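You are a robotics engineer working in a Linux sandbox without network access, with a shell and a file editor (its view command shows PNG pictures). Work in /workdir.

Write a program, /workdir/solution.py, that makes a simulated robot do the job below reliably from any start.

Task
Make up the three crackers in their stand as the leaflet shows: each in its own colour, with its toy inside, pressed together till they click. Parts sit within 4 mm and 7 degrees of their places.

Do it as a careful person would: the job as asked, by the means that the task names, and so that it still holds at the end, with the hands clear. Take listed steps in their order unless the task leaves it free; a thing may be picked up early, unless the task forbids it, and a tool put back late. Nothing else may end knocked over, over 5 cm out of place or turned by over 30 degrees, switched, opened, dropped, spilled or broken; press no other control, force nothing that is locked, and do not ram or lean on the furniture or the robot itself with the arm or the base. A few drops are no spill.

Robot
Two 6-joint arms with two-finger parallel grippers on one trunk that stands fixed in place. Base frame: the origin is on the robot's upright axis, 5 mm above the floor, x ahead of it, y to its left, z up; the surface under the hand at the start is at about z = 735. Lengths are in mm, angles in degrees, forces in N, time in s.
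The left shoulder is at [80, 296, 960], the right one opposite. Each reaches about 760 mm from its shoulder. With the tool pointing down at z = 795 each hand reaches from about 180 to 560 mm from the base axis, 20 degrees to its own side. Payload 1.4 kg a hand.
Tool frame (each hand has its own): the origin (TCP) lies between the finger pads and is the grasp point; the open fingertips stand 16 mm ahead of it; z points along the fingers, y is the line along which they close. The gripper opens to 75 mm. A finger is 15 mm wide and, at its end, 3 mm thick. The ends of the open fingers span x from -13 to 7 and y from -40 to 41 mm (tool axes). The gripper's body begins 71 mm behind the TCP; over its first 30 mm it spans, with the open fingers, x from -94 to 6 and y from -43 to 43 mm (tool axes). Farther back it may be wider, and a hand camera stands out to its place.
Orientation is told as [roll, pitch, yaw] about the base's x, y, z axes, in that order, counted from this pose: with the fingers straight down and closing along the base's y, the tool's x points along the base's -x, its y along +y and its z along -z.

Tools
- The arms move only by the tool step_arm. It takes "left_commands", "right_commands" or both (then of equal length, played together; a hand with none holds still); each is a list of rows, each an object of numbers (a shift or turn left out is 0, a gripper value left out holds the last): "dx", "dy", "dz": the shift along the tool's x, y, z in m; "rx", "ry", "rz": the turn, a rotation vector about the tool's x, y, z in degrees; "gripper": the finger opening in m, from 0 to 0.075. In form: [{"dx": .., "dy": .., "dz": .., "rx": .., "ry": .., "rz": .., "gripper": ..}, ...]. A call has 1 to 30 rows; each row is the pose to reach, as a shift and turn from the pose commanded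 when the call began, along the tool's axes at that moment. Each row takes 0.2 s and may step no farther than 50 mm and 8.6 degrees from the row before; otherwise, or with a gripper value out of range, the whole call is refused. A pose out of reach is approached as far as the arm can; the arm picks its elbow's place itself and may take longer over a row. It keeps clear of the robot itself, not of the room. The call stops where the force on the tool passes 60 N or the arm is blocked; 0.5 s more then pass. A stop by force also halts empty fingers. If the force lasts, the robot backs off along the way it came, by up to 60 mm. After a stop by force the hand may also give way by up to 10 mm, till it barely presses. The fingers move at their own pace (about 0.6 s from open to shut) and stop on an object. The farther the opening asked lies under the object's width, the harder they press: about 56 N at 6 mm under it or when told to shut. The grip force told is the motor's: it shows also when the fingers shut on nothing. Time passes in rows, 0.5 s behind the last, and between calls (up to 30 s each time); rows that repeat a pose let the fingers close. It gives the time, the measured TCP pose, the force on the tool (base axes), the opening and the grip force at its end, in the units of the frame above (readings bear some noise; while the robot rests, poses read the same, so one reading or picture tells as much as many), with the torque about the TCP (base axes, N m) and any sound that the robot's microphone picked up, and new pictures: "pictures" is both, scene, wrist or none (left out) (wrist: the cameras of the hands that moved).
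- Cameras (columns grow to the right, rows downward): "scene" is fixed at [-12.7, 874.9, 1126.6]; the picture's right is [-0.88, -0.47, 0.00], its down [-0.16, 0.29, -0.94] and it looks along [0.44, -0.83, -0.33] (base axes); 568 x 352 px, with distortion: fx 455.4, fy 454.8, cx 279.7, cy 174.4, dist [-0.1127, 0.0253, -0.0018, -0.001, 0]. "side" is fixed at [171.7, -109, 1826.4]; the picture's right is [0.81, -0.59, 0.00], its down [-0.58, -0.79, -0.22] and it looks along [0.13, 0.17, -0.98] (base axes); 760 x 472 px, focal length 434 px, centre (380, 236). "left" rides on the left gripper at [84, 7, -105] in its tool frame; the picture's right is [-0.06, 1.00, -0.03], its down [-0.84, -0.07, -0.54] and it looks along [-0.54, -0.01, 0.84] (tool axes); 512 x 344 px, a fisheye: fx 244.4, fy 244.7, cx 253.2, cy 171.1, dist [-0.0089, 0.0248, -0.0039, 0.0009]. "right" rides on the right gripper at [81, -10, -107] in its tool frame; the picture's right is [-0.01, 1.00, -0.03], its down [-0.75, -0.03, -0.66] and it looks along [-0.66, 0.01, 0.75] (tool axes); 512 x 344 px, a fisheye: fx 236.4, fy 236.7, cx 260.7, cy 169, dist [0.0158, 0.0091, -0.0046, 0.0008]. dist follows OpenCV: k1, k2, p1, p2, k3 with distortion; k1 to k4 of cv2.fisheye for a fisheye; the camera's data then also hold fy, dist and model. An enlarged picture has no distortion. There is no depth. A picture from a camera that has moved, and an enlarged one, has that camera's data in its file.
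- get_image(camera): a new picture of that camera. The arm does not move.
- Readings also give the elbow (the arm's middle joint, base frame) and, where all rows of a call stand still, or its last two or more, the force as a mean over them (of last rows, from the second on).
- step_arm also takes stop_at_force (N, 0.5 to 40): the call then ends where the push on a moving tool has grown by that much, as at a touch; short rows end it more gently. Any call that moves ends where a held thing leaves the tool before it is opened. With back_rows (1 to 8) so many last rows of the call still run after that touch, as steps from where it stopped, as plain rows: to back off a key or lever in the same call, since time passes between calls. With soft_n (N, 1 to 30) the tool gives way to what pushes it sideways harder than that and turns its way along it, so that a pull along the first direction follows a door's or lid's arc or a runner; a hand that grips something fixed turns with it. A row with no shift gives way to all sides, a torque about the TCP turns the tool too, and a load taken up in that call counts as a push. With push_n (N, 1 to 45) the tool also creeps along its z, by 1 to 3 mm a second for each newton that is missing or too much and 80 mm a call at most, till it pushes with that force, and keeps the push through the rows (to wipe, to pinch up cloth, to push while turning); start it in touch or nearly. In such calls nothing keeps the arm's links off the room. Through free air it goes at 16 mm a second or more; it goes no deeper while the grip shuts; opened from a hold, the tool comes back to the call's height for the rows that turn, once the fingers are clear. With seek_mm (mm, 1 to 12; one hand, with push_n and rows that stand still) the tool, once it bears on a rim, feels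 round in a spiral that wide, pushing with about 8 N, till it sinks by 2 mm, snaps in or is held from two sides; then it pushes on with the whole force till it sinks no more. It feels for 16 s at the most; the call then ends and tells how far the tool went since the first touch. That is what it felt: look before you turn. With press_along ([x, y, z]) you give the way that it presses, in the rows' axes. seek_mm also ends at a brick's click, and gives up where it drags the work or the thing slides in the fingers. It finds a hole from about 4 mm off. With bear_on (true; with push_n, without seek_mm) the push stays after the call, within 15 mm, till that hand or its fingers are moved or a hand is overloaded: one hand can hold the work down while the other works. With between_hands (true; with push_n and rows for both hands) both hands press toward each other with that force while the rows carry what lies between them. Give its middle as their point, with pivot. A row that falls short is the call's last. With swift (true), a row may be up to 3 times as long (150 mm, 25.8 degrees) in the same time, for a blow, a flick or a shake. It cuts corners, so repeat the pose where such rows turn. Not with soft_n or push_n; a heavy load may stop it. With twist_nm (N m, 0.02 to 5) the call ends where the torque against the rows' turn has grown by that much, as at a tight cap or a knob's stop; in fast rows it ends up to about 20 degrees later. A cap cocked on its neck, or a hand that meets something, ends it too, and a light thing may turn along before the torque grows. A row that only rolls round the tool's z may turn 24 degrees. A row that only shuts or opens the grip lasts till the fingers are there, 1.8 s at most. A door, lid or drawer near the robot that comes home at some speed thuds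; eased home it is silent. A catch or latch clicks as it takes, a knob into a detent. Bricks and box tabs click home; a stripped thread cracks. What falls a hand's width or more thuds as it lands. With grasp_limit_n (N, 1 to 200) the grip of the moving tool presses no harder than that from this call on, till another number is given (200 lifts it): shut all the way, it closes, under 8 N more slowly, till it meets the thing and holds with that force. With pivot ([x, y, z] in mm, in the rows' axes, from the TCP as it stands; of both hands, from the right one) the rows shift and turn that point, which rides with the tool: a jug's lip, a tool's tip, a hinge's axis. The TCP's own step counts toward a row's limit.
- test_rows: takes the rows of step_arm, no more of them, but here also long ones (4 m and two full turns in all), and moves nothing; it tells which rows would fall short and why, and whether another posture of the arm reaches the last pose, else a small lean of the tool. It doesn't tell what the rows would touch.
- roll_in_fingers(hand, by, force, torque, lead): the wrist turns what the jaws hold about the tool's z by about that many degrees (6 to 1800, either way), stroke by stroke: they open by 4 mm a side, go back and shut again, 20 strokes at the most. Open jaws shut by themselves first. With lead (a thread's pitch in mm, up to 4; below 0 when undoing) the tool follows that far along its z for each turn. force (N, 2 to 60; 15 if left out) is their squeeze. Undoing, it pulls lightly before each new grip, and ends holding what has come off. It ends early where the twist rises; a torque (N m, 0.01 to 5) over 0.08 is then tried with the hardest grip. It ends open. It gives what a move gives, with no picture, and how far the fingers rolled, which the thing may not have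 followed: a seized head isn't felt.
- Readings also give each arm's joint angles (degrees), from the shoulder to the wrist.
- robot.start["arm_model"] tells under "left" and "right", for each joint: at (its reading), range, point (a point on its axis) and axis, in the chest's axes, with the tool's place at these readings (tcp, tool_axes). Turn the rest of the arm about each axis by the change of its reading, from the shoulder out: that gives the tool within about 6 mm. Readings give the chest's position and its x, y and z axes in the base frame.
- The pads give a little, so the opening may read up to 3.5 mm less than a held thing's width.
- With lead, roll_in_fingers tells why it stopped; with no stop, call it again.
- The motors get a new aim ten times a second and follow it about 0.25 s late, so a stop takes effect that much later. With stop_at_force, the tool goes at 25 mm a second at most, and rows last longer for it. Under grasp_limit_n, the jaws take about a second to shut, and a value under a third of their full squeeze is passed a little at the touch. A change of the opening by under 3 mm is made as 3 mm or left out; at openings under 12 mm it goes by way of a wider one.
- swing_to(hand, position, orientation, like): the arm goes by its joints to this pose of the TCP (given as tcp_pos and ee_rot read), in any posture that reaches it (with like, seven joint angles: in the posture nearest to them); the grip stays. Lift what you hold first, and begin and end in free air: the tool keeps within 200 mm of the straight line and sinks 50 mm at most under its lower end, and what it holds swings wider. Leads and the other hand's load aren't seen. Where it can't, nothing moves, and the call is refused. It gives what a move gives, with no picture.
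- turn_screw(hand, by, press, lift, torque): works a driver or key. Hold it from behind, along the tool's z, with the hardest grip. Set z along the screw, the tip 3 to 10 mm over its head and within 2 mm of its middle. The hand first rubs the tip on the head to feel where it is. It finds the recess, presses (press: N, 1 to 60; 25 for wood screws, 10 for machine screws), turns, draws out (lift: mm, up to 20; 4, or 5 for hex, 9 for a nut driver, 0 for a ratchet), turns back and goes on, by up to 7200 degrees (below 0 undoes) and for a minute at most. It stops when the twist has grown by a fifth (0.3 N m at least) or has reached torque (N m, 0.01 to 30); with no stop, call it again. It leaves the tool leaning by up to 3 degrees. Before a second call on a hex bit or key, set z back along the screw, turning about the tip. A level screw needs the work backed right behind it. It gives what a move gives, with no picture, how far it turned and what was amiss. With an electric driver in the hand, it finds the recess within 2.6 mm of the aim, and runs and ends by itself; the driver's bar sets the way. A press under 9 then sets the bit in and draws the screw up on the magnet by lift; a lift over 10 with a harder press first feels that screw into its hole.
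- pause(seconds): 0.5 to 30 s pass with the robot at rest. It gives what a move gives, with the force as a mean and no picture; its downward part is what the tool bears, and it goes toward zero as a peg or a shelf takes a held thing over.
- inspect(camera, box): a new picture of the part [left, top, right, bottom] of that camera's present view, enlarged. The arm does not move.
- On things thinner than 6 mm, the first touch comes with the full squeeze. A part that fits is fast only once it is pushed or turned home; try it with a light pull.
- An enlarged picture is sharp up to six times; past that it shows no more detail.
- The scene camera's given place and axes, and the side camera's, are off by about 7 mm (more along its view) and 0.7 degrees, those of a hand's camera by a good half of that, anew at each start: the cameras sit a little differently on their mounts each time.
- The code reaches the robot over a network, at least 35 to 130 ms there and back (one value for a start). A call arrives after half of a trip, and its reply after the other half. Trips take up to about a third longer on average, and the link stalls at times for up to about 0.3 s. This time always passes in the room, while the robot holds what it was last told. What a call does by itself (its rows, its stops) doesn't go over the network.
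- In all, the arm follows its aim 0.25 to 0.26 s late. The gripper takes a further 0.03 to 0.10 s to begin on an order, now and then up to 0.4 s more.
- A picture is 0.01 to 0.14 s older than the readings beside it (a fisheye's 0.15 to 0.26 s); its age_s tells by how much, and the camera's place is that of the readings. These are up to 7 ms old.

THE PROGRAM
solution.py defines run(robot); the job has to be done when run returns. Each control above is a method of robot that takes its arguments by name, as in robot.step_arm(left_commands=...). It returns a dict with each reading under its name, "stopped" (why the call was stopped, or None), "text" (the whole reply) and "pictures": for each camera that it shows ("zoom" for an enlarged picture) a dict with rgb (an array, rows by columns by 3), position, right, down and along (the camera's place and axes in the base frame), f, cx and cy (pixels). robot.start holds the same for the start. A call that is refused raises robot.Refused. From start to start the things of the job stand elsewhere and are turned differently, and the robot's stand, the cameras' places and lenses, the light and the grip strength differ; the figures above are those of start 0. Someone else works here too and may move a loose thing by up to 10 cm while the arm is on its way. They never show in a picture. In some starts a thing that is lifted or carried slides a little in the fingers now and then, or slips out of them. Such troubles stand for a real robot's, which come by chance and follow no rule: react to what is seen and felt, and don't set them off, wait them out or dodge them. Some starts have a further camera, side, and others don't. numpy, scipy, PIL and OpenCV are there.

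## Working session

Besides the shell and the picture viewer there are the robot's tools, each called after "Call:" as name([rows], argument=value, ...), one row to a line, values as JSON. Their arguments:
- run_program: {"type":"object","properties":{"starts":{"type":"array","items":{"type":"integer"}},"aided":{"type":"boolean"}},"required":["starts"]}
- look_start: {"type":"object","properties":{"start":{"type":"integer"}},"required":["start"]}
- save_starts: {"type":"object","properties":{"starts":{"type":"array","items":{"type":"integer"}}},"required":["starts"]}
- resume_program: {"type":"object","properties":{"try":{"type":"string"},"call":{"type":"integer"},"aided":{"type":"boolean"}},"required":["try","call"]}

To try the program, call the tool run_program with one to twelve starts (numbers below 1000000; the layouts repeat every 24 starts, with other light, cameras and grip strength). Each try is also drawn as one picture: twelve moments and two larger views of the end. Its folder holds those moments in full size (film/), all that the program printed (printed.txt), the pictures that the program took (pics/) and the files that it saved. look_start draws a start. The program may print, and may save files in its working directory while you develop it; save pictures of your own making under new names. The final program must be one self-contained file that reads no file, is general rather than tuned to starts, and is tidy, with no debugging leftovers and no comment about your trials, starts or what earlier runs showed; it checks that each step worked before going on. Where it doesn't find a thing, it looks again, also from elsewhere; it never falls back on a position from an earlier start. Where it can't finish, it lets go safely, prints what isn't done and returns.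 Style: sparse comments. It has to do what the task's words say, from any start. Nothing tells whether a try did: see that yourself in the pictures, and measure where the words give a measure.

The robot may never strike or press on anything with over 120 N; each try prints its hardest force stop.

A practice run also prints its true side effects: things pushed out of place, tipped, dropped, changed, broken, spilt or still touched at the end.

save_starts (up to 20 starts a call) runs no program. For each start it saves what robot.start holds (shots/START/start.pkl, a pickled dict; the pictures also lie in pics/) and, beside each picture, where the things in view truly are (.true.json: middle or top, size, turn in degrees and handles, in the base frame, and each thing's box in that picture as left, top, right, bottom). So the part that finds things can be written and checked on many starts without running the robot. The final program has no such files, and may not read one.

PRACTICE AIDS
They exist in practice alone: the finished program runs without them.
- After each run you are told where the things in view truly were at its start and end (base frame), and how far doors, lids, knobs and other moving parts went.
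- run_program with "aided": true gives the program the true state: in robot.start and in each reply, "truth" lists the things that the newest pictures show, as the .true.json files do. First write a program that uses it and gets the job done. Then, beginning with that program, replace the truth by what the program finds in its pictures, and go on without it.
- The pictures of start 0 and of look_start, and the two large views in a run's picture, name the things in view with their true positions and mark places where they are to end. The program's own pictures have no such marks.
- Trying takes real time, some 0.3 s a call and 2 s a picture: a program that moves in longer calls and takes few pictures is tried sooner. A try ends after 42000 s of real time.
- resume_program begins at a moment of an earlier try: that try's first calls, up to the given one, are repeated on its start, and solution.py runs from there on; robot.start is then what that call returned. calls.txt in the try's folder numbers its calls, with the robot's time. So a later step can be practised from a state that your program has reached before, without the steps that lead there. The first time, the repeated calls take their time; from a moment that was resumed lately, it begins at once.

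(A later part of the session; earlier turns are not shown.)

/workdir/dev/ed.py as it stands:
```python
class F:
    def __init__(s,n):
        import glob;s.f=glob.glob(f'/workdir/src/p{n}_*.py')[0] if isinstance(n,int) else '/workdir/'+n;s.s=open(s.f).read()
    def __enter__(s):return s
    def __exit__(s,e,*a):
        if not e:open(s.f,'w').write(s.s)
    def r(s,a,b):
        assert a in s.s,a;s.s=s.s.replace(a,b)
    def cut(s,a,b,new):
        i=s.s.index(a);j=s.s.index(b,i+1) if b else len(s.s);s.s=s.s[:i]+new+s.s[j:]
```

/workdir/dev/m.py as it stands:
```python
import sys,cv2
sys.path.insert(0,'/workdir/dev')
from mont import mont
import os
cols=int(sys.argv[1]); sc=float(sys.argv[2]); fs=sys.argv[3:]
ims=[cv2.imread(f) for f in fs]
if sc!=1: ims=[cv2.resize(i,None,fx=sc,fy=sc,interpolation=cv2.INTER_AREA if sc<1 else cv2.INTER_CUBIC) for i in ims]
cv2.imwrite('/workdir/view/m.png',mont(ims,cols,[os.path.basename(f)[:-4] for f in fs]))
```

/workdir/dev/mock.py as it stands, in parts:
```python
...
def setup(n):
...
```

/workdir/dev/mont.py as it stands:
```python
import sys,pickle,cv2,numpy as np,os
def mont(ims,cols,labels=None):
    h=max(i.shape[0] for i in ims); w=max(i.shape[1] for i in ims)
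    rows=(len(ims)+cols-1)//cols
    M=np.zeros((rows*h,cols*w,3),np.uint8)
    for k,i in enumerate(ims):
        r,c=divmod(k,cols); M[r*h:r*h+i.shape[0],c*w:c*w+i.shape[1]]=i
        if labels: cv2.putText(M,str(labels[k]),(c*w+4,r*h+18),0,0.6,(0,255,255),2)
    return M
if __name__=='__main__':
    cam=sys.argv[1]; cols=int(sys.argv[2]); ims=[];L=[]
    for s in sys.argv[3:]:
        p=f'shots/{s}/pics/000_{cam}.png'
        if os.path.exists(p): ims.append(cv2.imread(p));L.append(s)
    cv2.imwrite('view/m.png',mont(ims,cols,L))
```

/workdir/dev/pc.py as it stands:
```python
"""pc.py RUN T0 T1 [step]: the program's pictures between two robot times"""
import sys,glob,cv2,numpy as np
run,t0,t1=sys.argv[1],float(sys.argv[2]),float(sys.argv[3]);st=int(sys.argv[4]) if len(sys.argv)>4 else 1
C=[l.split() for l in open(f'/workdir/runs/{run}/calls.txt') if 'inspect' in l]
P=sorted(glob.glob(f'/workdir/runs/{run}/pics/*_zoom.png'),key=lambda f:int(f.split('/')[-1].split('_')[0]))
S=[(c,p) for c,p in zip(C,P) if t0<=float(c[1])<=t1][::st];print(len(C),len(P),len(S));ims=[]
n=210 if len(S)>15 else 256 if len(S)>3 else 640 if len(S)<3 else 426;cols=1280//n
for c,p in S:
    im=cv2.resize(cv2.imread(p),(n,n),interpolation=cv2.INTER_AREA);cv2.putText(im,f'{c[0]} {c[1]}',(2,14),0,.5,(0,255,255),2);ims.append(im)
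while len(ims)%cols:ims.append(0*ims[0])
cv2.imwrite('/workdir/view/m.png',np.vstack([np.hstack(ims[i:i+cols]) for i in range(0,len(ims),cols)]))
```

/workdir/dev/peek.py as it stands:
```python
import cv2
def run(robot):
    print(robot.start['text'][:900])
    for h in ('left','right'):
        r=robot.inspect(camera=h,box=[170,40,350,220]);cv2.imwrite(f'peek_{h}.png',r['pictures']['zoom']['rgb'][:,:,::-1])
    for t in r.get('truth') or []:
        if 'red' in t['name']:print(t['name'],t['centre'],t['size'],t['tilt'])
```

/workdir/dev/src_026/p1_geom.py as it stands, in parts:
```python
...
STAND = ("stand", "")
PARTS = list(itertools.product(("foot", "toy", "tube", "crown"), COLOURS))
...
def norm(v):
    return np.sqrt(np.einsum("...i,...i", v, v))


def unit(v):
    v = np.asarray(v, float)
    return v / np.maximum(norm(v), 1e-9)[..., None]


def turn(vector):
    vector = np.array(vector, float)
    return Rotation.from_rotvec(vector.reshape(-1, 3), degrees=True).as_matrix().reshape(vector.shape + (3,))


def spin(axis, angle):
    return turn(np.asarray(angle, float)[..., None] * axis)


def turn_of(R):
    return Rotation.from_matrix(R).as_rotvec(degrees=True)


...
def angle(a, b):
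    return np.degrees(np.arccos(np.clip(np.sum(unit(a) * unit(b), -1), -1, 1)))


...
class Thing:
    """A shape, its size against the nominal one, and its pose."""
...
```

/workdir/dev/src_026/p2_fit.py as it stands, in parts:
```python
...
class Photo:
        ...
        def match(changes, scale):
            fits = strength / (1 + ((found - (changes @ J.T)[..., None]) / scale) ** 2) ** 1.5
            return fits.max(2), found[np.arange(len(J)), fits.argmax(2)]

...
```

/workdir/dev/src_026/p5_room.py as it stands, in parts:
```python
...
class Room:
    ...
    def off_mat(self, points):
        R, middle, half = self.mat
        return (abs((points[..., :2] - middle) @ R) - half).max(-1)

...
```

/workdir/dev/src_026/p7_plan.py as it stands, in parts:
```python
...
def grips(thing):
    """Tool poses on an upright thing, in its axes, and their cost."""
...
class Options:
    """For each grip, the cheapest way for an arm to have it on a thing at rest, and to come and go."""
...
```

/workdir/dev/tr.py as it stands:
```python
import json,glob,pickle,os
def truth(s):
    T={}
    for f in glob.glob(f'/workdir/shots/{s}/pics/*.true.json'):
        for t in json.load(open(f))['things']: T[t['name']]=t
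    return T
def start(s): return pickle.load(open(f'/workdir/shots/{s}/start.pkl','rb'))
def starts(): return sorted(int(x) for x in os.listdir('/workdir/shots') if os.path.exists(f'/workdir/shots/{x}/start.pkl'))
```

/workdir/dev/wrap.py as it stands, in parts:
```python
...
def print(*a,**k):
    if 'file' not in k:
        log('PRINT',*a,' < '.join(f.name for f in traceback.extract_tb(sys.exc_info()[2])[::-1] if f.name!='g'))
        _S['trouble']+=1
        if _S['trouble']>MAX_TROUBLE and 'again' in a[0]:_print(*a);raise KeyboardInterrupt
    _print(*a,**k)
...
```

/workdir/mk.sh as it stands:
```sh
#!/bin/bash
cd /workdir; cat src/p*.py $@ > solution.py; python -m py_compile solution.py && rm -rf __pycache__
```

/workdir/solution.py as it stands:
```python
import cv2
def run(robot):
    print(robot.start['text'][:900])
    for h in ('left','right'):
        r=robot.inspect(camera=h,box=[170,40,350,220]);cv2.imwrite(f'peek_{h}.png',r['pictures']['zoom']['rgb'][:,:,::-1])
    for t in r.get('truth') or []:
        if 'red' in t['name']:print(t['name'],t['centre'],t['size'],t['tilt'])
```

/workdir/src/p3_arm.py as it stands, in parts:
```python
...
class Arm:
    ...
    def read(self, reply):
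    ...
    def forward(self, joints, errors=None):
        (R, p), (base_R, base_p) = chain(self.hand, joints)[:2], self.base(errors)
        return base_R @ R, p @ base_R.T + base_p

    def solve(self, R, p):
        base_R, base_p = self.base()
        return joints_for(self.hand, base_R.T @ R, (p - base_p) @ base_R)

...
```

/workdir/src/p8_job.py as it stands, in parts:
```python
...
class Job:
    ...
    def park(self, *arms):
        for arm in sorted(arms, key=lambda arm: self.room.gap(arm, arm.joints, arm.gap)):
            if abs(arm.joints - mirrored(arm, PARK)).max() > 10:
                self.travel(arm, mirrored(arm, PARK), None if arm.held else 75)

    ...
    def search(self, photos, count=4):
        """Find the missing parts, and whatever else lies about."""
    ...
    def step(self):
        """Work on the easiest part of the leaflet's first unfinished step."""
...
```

Call:
resume_program(try="027_start219", call=484, aided=true)

```text
start 219: the program ran to its end; ended at 682 s after 2 calls; force stops 0; side effects: cracker red tube is still touched; picture: runs/028_start219/film.png
truly, at the start (base frame, mm): cracker stand middle [364.0, -49.0, 753.0], turned -168.0 degrees; red cracker foot middle [389.0, 323.0, 778.0], turned -178.0 degrees; wooden die middle [212.0, -346.0, 754.0], turned -130.0 degrees; green cracker foot middle [240.0, 255.0, 778.0], turned -180.0 degrees; little brass bell middle [442.0, -214.0, 758.0], turned -4.0 degrees; blue cracker foot middle [482.0, 87.0, 778.0], turned -60.0 degrees; toy toadstool middle [345.0, -341.0, 757.0], turned -106.0 degrees; red cracker tube middle [278.0, 76.0, 766.0], turned 132.0 degrees; red cracker crown middle [352.0, -211.0, 767.0], turned 46.0 degrees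; green cracker tube middle [509.0, 290.0, 766.0], turned 19.0 degrees; green cracker crown middle [432.0, -387.0, 763.0], turned -16.0 degrees; blue cracker tube middle [379.0, 213.0, 766.0], turned 153.0 degrees; blue cracker crown middle [443.0, -296.0, 767.0], turned 64.0 degrees; cracker board middle [349.0, -7.0, 738.0], turned -95.0 degrees; cracker leaflet middle [676.0, 1.0, 867.0], turned -95.0 degrees
truly, at the end (base frame, mm): cracker stand middle [363.0, -49.0, 753.0], turned -168.0 degrees; red cracker foot middle [458.0, -36.0, 787.0], turned -176.0 degrees; wooden die middle [457.0, -37.0, 833.0], turned -168.0 degrees; green cracker foot middle [364.0, -56.0, 787.0], turned -7.0 degrees; little brass bell middle [365.0, -56.0, 837.0], turned -32.0 degrees; blue cracker foot middle [272.0, -75.0, 787.0], turned -168.0 degrees; toy toadstool middle [272.0, -75.0, 837.0], turned -20.0 degrees; red cracker tube middle [458.0, -36.0, 858.0], turned 24.0 degrees; red cracker crown middle [352.0, -211.0, 767.0], turned 46.0 degrees; green cracker tube middle [734.0, 321.0, 759.0], turned -172.0 degrees; green cracker crown middle [432.0, -387.0, 763.0], turned -17.0 degrees; blue cracker tube middle [379.0, 213.0, 767.0], turned 153.0 degrees; blue cracker crown middle [443.0, -296.0, 767.0], turned 64.0 degrees; cracker board middle [349.0, -7.0, 738.0], turned -95.0 degrees; cracker leaflet middle [676.0, 1.0, 867.0], turned -95.0 degrees
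t: 681.9
left_tcp_pos: [435.1, 60.6, 855.8]
left_ee_rot: [-62.2, 43.8, 23.2]
left_wrist_force: [-1.0, 0.3, 1.4]
left_torque: [0.02, 0.01, 0.0]
left_finger_gap: 75.1
left_gripper_force: 0.1
left_joint angles: [10.1, 45.7, 0.0, 110.7, -8.9, 23.6, 82.2]
left_elbow: [266.1, 263.0, 1144.2]
right_tcp_pos: [457.7, -40.1, 918.4]
right_ee_rot: [-1.1, -17.7, 19.1]
right_wrist_force: [-0.1, -0.5, 11.5]
right_torque: [0.0, -0.03, 0.03]
right_finger_gap: 45.1
right_gripper_force: 0.2
right_joint angles: [33.8, 41.2, 0.0, 62.0, 59.9, 95.5, 14.1]
right_elbow: [221.2, -191.9, 1159.1]
right joints allow a turn about the tool's z of: [100.0, -130.0]
chest position: [-0.2, 0.1, 960.0]
chest axes: [[1.0, 0.0, 0.0002], [0.0, 1.0, 0.0], [-0.0002, 0.0, 1.0]]
red cracker foot [458.0, -36.0, 787.0] [48.0, 48.0, 71.0] 0
red cracker tube [458.0, -36.0, 858.0] [48.0, 47.0, 91.0] 0
red cracker crown [352.0, -211.0, 767.0] [48.0, 48.0, 71.0] 90
```

```bash
cd /workdir && ./mk.sh && cd dev && cat > gp.py <<'EOF'
import sys,glob,re
for f in sorted(g for a in sys.argv[1:] for g in glob.glob(f'/workdir/runs/{a}*/log.txt')):
    s=open(f).read();m=re.search(r'size (\S+) floor',s)
    if not m:continue
    D=45*float(m[1]);o=[]
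    for b in s.split('== ')[1:]:
        if re.match(r'TAMP \w+ tube',b) and (g:=re.findall(r'press \d+ \[(.*?)\].* gap (\S+)',b)):
            o.append(re.search(r'tamping (\w)',b)[1]+'%.1f/%.1f y%s'%(float(g[0][1])-D+5,max(float(x[1]) for x in g)-D+5,re.search(r'touched \[(.*)\]',b)[1].split()[1]))
    print(f[14:25],'%.1f'%D,*o,sep='  ')
EOF
python gp.py 020 024 026; python m.py 2 1 ../runs/028_start219/peek_left.png ../runs/028_start219/peek_right.png
```

```text
020_start53  44.1
020_start57  48.2  l-1.2/-1.2 y-0.5  r-1.2/-1.2 y-0.  l-1.2/-1.2 y-0.2
020_start61  47.7  l1.0/1.0 y-0.3  l-0.6/-0.6 y-0.1  r-0.6/-0.6 y-0.2
020_start62  42.5  r1.2/1.2 y0.2  r1.4/1.4 y-0.5  r-0.3/-0.3 y0.7
020_start63  43.3  l-0.9/-0.9 y-0.8  r0.8/0.8 y0.1  l0.7/0.7 y-0.3
020_start64  44.9  r-0.9/-0.9 y0.6  l-1.2/-1.2 y-0.1  r0.6/0.6 y-0.
020_start65  42.1  r-1.1/-1.1 y0.3  l-1.1/-1.1 y0.7  l-1.1/-1.1 y-0.1
020_start67  46.6  r0.4/0.4 y0.7  l0.4/0.4 y0.7  r0.8/0.8 y0.2
020_start68  41.7  r-0.8/-0.8 y-0.  r-0.8/-0.8 y0.5  l-0.8/-0.8 y-0.7
020_start69  43.3  r0.6/0.6 y-0.6  r0.6/0.6 y0.2  l1.1/1.1 y-0.1
020_start70  44.7  l-0.6/-0.6 y-0.7  r-0.6/-0.6 y-0.5  r-0.3/-0.3 y-0.4
024_start53  44.1  r0.0/0.0 y-0.5  r-0.1/-0.1 y0.3  l-0.2/-0.1 y0.4
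024_start66  47.6  l1.1/1.1 y0.3  r0.8/0.8 y0.5  r1.1/1.1 y0.5
024_start72  48.6
024_start73  42.8  l-0.4/-0.4 y-0.6  r1.1/1.1 y-0.  l0.8/0.8 y-0.2
024_start74  43.6  r0.6/0.6 y0.  r0.3/0.3 y0.3  r0.3/0.3 y0.8
024_start75  48.5  r1.6/1.6 y0.6  r1.3/1.3 y-0.1
024_start77  44.1  r0.2/0.2 y-0.7  r0.2/0.2 y0.2  l-0.2/-0.2 y0.5
024_start78  47.0  l-0.1/-0.1 y0.5  l0.0/0.0 y-0.3  r0.0/0.0 y0.3
024_start79  43.0  l1.1/1.1 y-0.2  l0.8/0.8 y-0.1  l1.1/1.1 y0.5
024_start80  46.5  l0.1/0.1 y-0.1  l0.8/0.8 y0.1  l0.6/0.6 y-0.3
024_start81  48.1  r-0.6/-0.6 y0.6  l1.5/1.5 y-0.2  l1.9/1.9 y0.1
026_start66  47.6  l-0.3/-0.3 y-0.2  r-0.3/-0.3 y0.2  r-0.6/-0.6 y-0.5
026_start72  48.4  l1.7/1.7 y-0.3  l1.7/1.7 y-0.2  l1.7/1.7 y0.
026_start75  48.4  r1.7/1.7 y0.5  r1.7/1.7 y0.2  r1.7/1.7 y-0.1
026_start77  44.1  r0.0/0.0 y0.1  r0.2/0.2 y0.5  l-0.3/-0.3 y-0.4
026_start82  48.6  l-0.2/-0.2 y-0.2  r1.4/1.4 y-0.5  r1.6/1.6 y0.4
026_start83  45.1  r1.5/1.5 y0.3  r0.2/0.2 y-0.2  r-1.1/-1.1 y-0.5
026_start85  47.7  l-0.7/-0.7 y0.1  r-0.8/-0.8 y0.6  l-0.8/-0.8 y-0.7
026_start86  42.6  r1.3/1.3 y-0.2  r1.6/1.6 y-0.  r1.3/1.3 y-0.2
026_start87  43.2  l0.9/0.9 y0.  r0.9/0.9 y0.6  l1.2/1.2 y-0.1
026_start88  44.9  r-1.0/-1.0 y0.5  l-1.0/-1.0 y-0.7  r-0.8/-0.8 y0.2
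026_start89  42.0  r-1.1/-1.1 y-0.4  l-1.1/-1.1 y0.3  l0.2/0.2 y0.5
```

View /workdir/view/m.png

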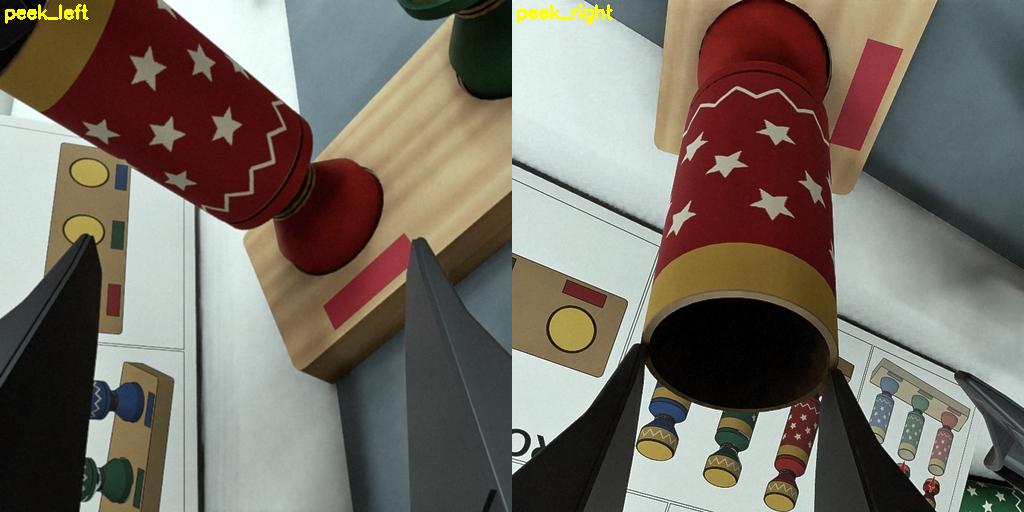

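```bash
cd /workdir/dev; cat > t_tmp.py <<'EOF'
import sys,glob,re,numpy as np
for a in ('020','024','026'):
    W={}
    for f in sorted(glob.glob(f'/workdir/runs/{a}*/log.txt')):
        for b in open(f).read().split('== ')[1:]:
            if re.match(r'TAMP \w+ tube',b):
                last=0
                for F,v,w in re.findall(r'press (\d+) \[(.*?)\].* F \[(.*?)\]',b):
                    if int(F)<last:break
                    last=int(F);W.setdefault(int(F),[]).append((np.hypot(*np.array(v.split(),float)[:2]),np.hypot(*np.array(w.split(),float)[:2])))
    print(a,*(f'{F}: {np.percentile(np.array(W[F])[:,0],[50,90,100]).round(1)}' for F in (6,12,15,18)))
from mock import *
for n in range(24):
    try:rb,job=setup(str(n))
    except Exception as e:continue
    r=job.room
    print(n,*(f'{t}:{r.off_mat(t.p):.0f}/{r.off_mat(t.p+np.outer([-20,20],unit(np.cross(t.axis,Z)))).max():.0f}/t{angle(t.axis,Z):.0f}' for t in r.things.values() if t.kind in('tube','crown') and -30<r.off_mat(t.p)<15))
EOF
python t_tmp.py; sed -n 29,33p lib.py
```

```text
020 6: [0.4 0.7 1.2] 12: [0.5 1.  1.4] 15: [0.5 1.2 1.6] 18: [0.5 1.1 2.5]
024 6: [0.5 1.2 2.5] 12: [0.7 1.3 1.4] 15: [0.7 1.4 2.1] 18: [0.5 1.3 1.6]
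026 6: [0.4 0.9 1.3] 12: [0.5 1.1 1.3] 15: [0.5 1.1 1.4] 18: [0.6 1.3 2.3]
0 blue tube:4/14/t101 red crown:-27/-11/t90 blue crown:-19/1/t90
1 green tube:-2/11/t90 blue crown:-10/8/t90
2 blue tube:-12/8/t90 red crown:-0/20/t101
3 green tube:-2/16/t90 green crown:12/16/t99 blue crown:-17/-10/t91
4
5 blue tube:-17/-3/t90 red crown:-8/12/t90 blue crown:-29/-23/t90
6
7 red tube:-13/2/t90 green crown:-14/0/t90 blue crown:-22/-2/t90
8 red tube:-23/-10/t90
9 red crown:-29/-23/t90
10 red tube:-11/8/t90 green tube:-26/-7/t90 green crown:-22/-5/t90
11 red tube:-4/15/t90 green crown:5/13/t100
12 red crown:10/21/t100
13 red crown:5/21/t77 blue crown:-28/-10/t90
14 red tube:-12/4/t90 blue tube:-15/-1/t90 red crown:12/26/t76
15 red tube:-27/-17/t90 green tube:-1/2/t90 red crown:-21/-1/t90 blue crown:3/22/t100
16 red tube:-26/-26/t90
17 blue crown:-22/-5/t90
18 red tube:-0/14/t90
19 red tube:-27/-24/t90 green tube:-4/15/t90
20 green tube:-20/-2/t90 blue tube:-13/4/t90
21 red tube:-12/1/t90 blue tube:-12/8/t90
22 green tube:-13/-1/t90 blue tube:-1/18/t90 blue crown:-22/-6/t90
23 green tube:-6/9/t90 blue crown:-21/-3/t90
def tname(kind,c): return 'cracker stand' if kind=='stand' else {'red':'wooden die','green':'little brass bell','blue':'toy toadstool'}[c] if kind=='toy' else f'{c} cracker {kind}'
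KEYS=[('stand','')]+[(k,c) for k in('foot','toy','tube','crown') for c in COLOURS]
def tthings(T,k,c):
    t=T.get(tname(k,c));s=T['cracker stand']['size'][0]/260
    return [] if t is None else [Thing(k,c,s,spin(Z,t['yaw'])@spin(X,g*t['tilt']),np.array(t['centre'],float)) for g in((1,-1) if t['tilt'] else (1,))]
```

```bash
cd /workdir/dev && python m.py 3 .75 $(ls ../runs/027_start210/film/*.png | head -9)
```

```text
(no output)
```

View /workdir/view/m.png

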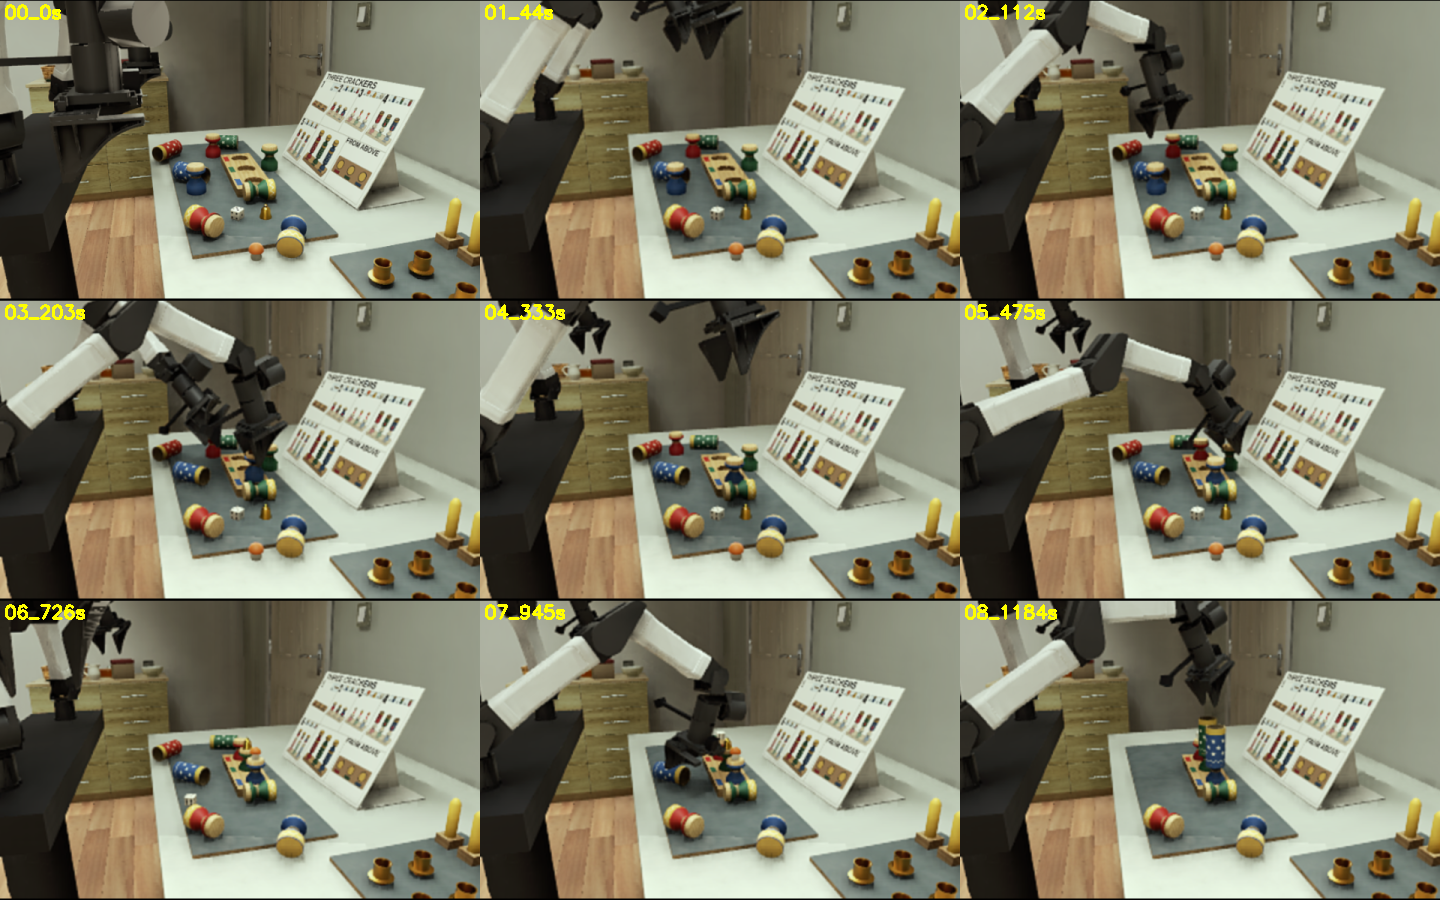

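```bash
cd /workdir/dev && cat > carry.py <<'EOF'
from mock import *
for n in sys.argv[1:]:
    rb,job=setup(n);RT=job.room.route;out=[];room=job.room
    def route(a,g,o):
        q=RT(a,g,o)
        if a.held:
            Q=np.vstack([a.joints,q]);Q=np.vstack([np.linspace(u,v,20) for u,v in zip(Q,Q[1:])]);R,p=a.forward(Q);p=p+R@a.held.p;off=room.off_mat(p)
            out.append(f'{a.held.colour[0]}{a.held.kind[:2]}{len(q)}:h{p[:,2].max()-room.floor:.0f}+{p[:,2].max()-p[[0,-1],2].max():.0f},o{off[0]:.0f}>{off.max():.0f}')
        return q
    room.route=route
    try:
        for _ in range(32):
            if len(job.done)<12:job.step();job.park(*job.arms)
    except Trouble as e:out.append(str(e))
    print(n,*out,flush=True)
EOF
(timeout 500 python carry.py 18 4 & timeout 500 python carry.py 19 0; wait)
```

```text
18 bfo2:h149+60,o-48>-48 rfo2:h141+52,o-140>-81 gfo2:h139+50,o-9>-9 gto2:h133+0,o-106>-57 bto1:h133+0,o24>24 rto2:h61+10,o-109>-20 rto2:h130+1,o-20>-20 rtu2:h209+35,o-0>-0 btu2:h173+0,o-45>-45 gtu2:h123+38,o-88>-54 gtu2:h173+0,o-54>-54 rcr3:h283+60,o-48>-48 bcr2:h274+51,o50>50 gcr1:h74+9,o-101>-57 gcr3:h284+61,o-57>-57
19 rfo2:h114+26,o-139>-53 bfo2:h135+46,o-47>-47 gfo2:h233+145,o-65>-6 gto2:h132+0,o-31>-25 bto2:h132+0,o-10>-10 rto2:h199+71,o-124>-38 gtu2:h231+60,o-4>-4 btu2:h66+3,o-49>-49 btu2:h261+89,o-66>-59 rtu2:h200+28,o-27>46 bcr2:h270+50,o-79>-58 gcr3:h248+28,o-45>-45 rcr4:h299+80,o-90>18
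0 bfo2:h174+84,o21>21 gfo2:h149+60,o-24>-24 rfo2:h119+30,o-76>-2 bto2:h146+11,o-38>-38 gto2:h135+0,o-15>-15 rto2:h70+19,o31>31 rto2:h131+0,o-22>-2 rtu2:h191+16,o-38>-2 gtu2:h251+76,o19>19 btu2:h235+60,o4>4 bcr2:h268+43,o-19>-19 gcr3:h281+55,o-116>3 rcr1:h70+6,o-27>-27 rcr3:h346+121,o-61>2
4 gfo2:h114+26,o30>30 bfo1:h95+7,o-17>-17 rfo3:h122+34,o-22>11 gto2:h132+0,o-89>-72 bto1:h132+0,o-27>-27 rto2:h128+0,o-130>11 btu2:h172+0,o-59>-59 gtu1:h75+11,o-45>-45 gtu2:h172+0,o-78>-44 rtu3:h331+160,o51>51 rcr2:h231+11,o-88>11 gcr2:h278+58,o78>78 bcr2:h382+161,o60>60
```

```bash
cd /workdir/dev && cat > /tmp/e.py <<'EOF'
from ed import F
with F(5) as f:
    f.r('''        """Joint angles to pass through on a clear way to the goal."""''','''        """Joint angles to pass through on a clear way to the goal, with a load neither high up nor far from the mat."""''')
    f.r('''        for margin, (spread, count) in itertools''','''        shares = rng.random((120, 1))
        nodes.append(arm.solve(turn(shares * turn_of(R[1] @ R[0].T)) @ R[0], rng.normal(p[0] + shares * (p[1] - p[0]) + 30 * Z, 40)))
        for margin, (spread, count) in itertools''')
    f.r('''            lengths, checked = norm(marks[:, None] - marks) + 40, set()
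''','''            lengths, checked = norm(marks[:, None] - marks) + 40, set()
            if arm.held:
                risk = np.maximum(marks[:, 2] - self.floor, 110) / 80 + np.maximum(self.off_mat(marks), -50) / 50
                lengths *= 1 + risk[:, None] + risk
''')
with F(8) as f:
    f.r('pace=.6 if arm.held','pace=.4 if arm.held')
    f.r('2 * thing.radius - 5 if thing.kind == "tube"','2 * thing.radius - 6 if thing.kind == "tube"')
EOF
PYTHONPATH=. python /tmp/e.py
(timeout 500 python carry.py 19 4 > /tmp/carry.txt &) ; sed -n 80,124p ../src/p1_geom.py; cat > reach.py <<'EOF'
from mock import *
rb,job=setup('19');room=job.room;job.park(*job.arms)
for k in PARTS:
    del room.things[k]
room.leaflets=[];room.things[STAND].p[0]=900
for kind in sys.argv[1:]:
  print(kind)
  for x in (150,170,185,200,215,230,250):
    row=[]
    for y in (0,-100,-200,-290,-380,-460,-540):
        s=''
        for yaw in (0,45,90,135):
            t=Thing(kind,'green',1.04,spin(Z,yaw)@spin(X,90),np.array([x,y,room.floor+23.]))
            g=grips(t);c=min(Options(room,a,t,*g[:2],least=GRAZING).cost.min() for a in room.arms);s+='#' if np.isfinite(c) else '.'
        row.append(s)
    print(x,*row,flush=True)
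EOF
time python reach.py crown; sleep 100; cat /tmp/carry.txt
```

```text
SIDE = {"left": -1, "right": 1}
DOWN = np.diag([-1., 1, -1])
TOOL = np.array([44, 0, 166.3])
LOWEST = np.array([-148, -88, 2, -88, -88, -118.])
HIGHEST = np.array([148, 118, 175, 88, 88, 118.])


def shoulder(hand):
    return np.array([60, -300 * SIDE[hand], 960.])


def chain(hand, q):
    """Tool axes, tool point, and a point on and the axis of each joint."""
    q = np.asarray(q, float)
    swing = spin(Z, q[..., 0])
    pitch = np.cumsum(q[..., 1:4] - [0, 90, 90], -1)
    upper, fore, palm = (swing @ spin(Y, pitch[..., i]) for i in range(3))
    root = shoulder(hand) + swing @ [20, 0, 0]
    elbow = root + upper @ [0, 0, 264]
    wrist = elbow + fore @ [245, 0, 60]
    knuckle = wrist + palm @ [0, 0, -74]
    bent = palm @ DOWN @ spin(X, q[..., 4])
    R = bent @ spin(Z, q[..., 5])
    across = swing[..., 1]
    return (R, knuckle + R @ TOOL,
            np.stack([root * 0 + shoulder(hand), root, elbow, wrist, knuckle, knuckle], -2),
            np.stack([swing[..., 2], across, across, across, bent[..., 0], R[..., 2]], -2))


def joints_for(hand, R, p):
    """Joint angles for tool poses; NaN where the arm is too short."""
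    v = p - R @ TOOL - shoulder(hand)
    M = inverse(spin(Z, heading(v))) @ R
    pitch = np.arctan2(M[..., 0, 2], M[..., 2, 2]) % (2 * np.pi)
    out = norm(v[..., :2]) - 20 - 74 * np.sin(pitch)
    up = v[..., 2] - 74 * np.cos(pitch)
    fore = np.hypot(245, 60)
    cosine = (out ** 2 + up ** 2 - 264 ** 2 - fore ** 2) / (2 * 264 * fore)
    bend = np.arccos(np.where(abs(cosine) < 1, cosine, np.nan))
    lift = np.arctan2(out, up) - np.arctan2(fore * np.sin(bend), 264 + fore * cosine)
    elbow = bend + np.arctan2(60, 245)
    return np.degrees(np.stack([np.radians(heading(v)), lift, elbow, pitch - lift - elbow,
                                -np.arcsin(np.clip(M[..., 1, 2], -1, 1)),
                                np.arctan2(M[..., 1, 0], M[..., 1, 1])], -1))

crown
150 .... .... .... .... .... #### ####
170 ..#. ..#. ..#. ..#. .##. #### ####
185 .### .### .### .### .### #### ####
200 #### #### #### #### #### #### ####
215 #### #### #### #### #### #### ####
230 #### #### #### #### #### #### ####
250 #### #### #### #### #### #### ####
19 rfo2:h104+16,o-139>-53 bfo2:h102+14,o-47>-47 gfo3:h122+34,o-65>-56 gto2:h132+0,o-30>-30 bto3:h132+0,o-10>-10 rto3:h128+0,o-124>-53 gtu3:h171+0,o-4>-4 btu1:h63+0,o-49>-49 btu3:h171+0,o-63>-59 rtu3:h184+13,o-27>-18 bcr2:h222+2,o-79>-59 gcr3:h233+13,o-45>-45 rcr5:h231+11,o-90>-53
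real	0m53.681s
user	0m51.530s
sys	0m0.112s
```

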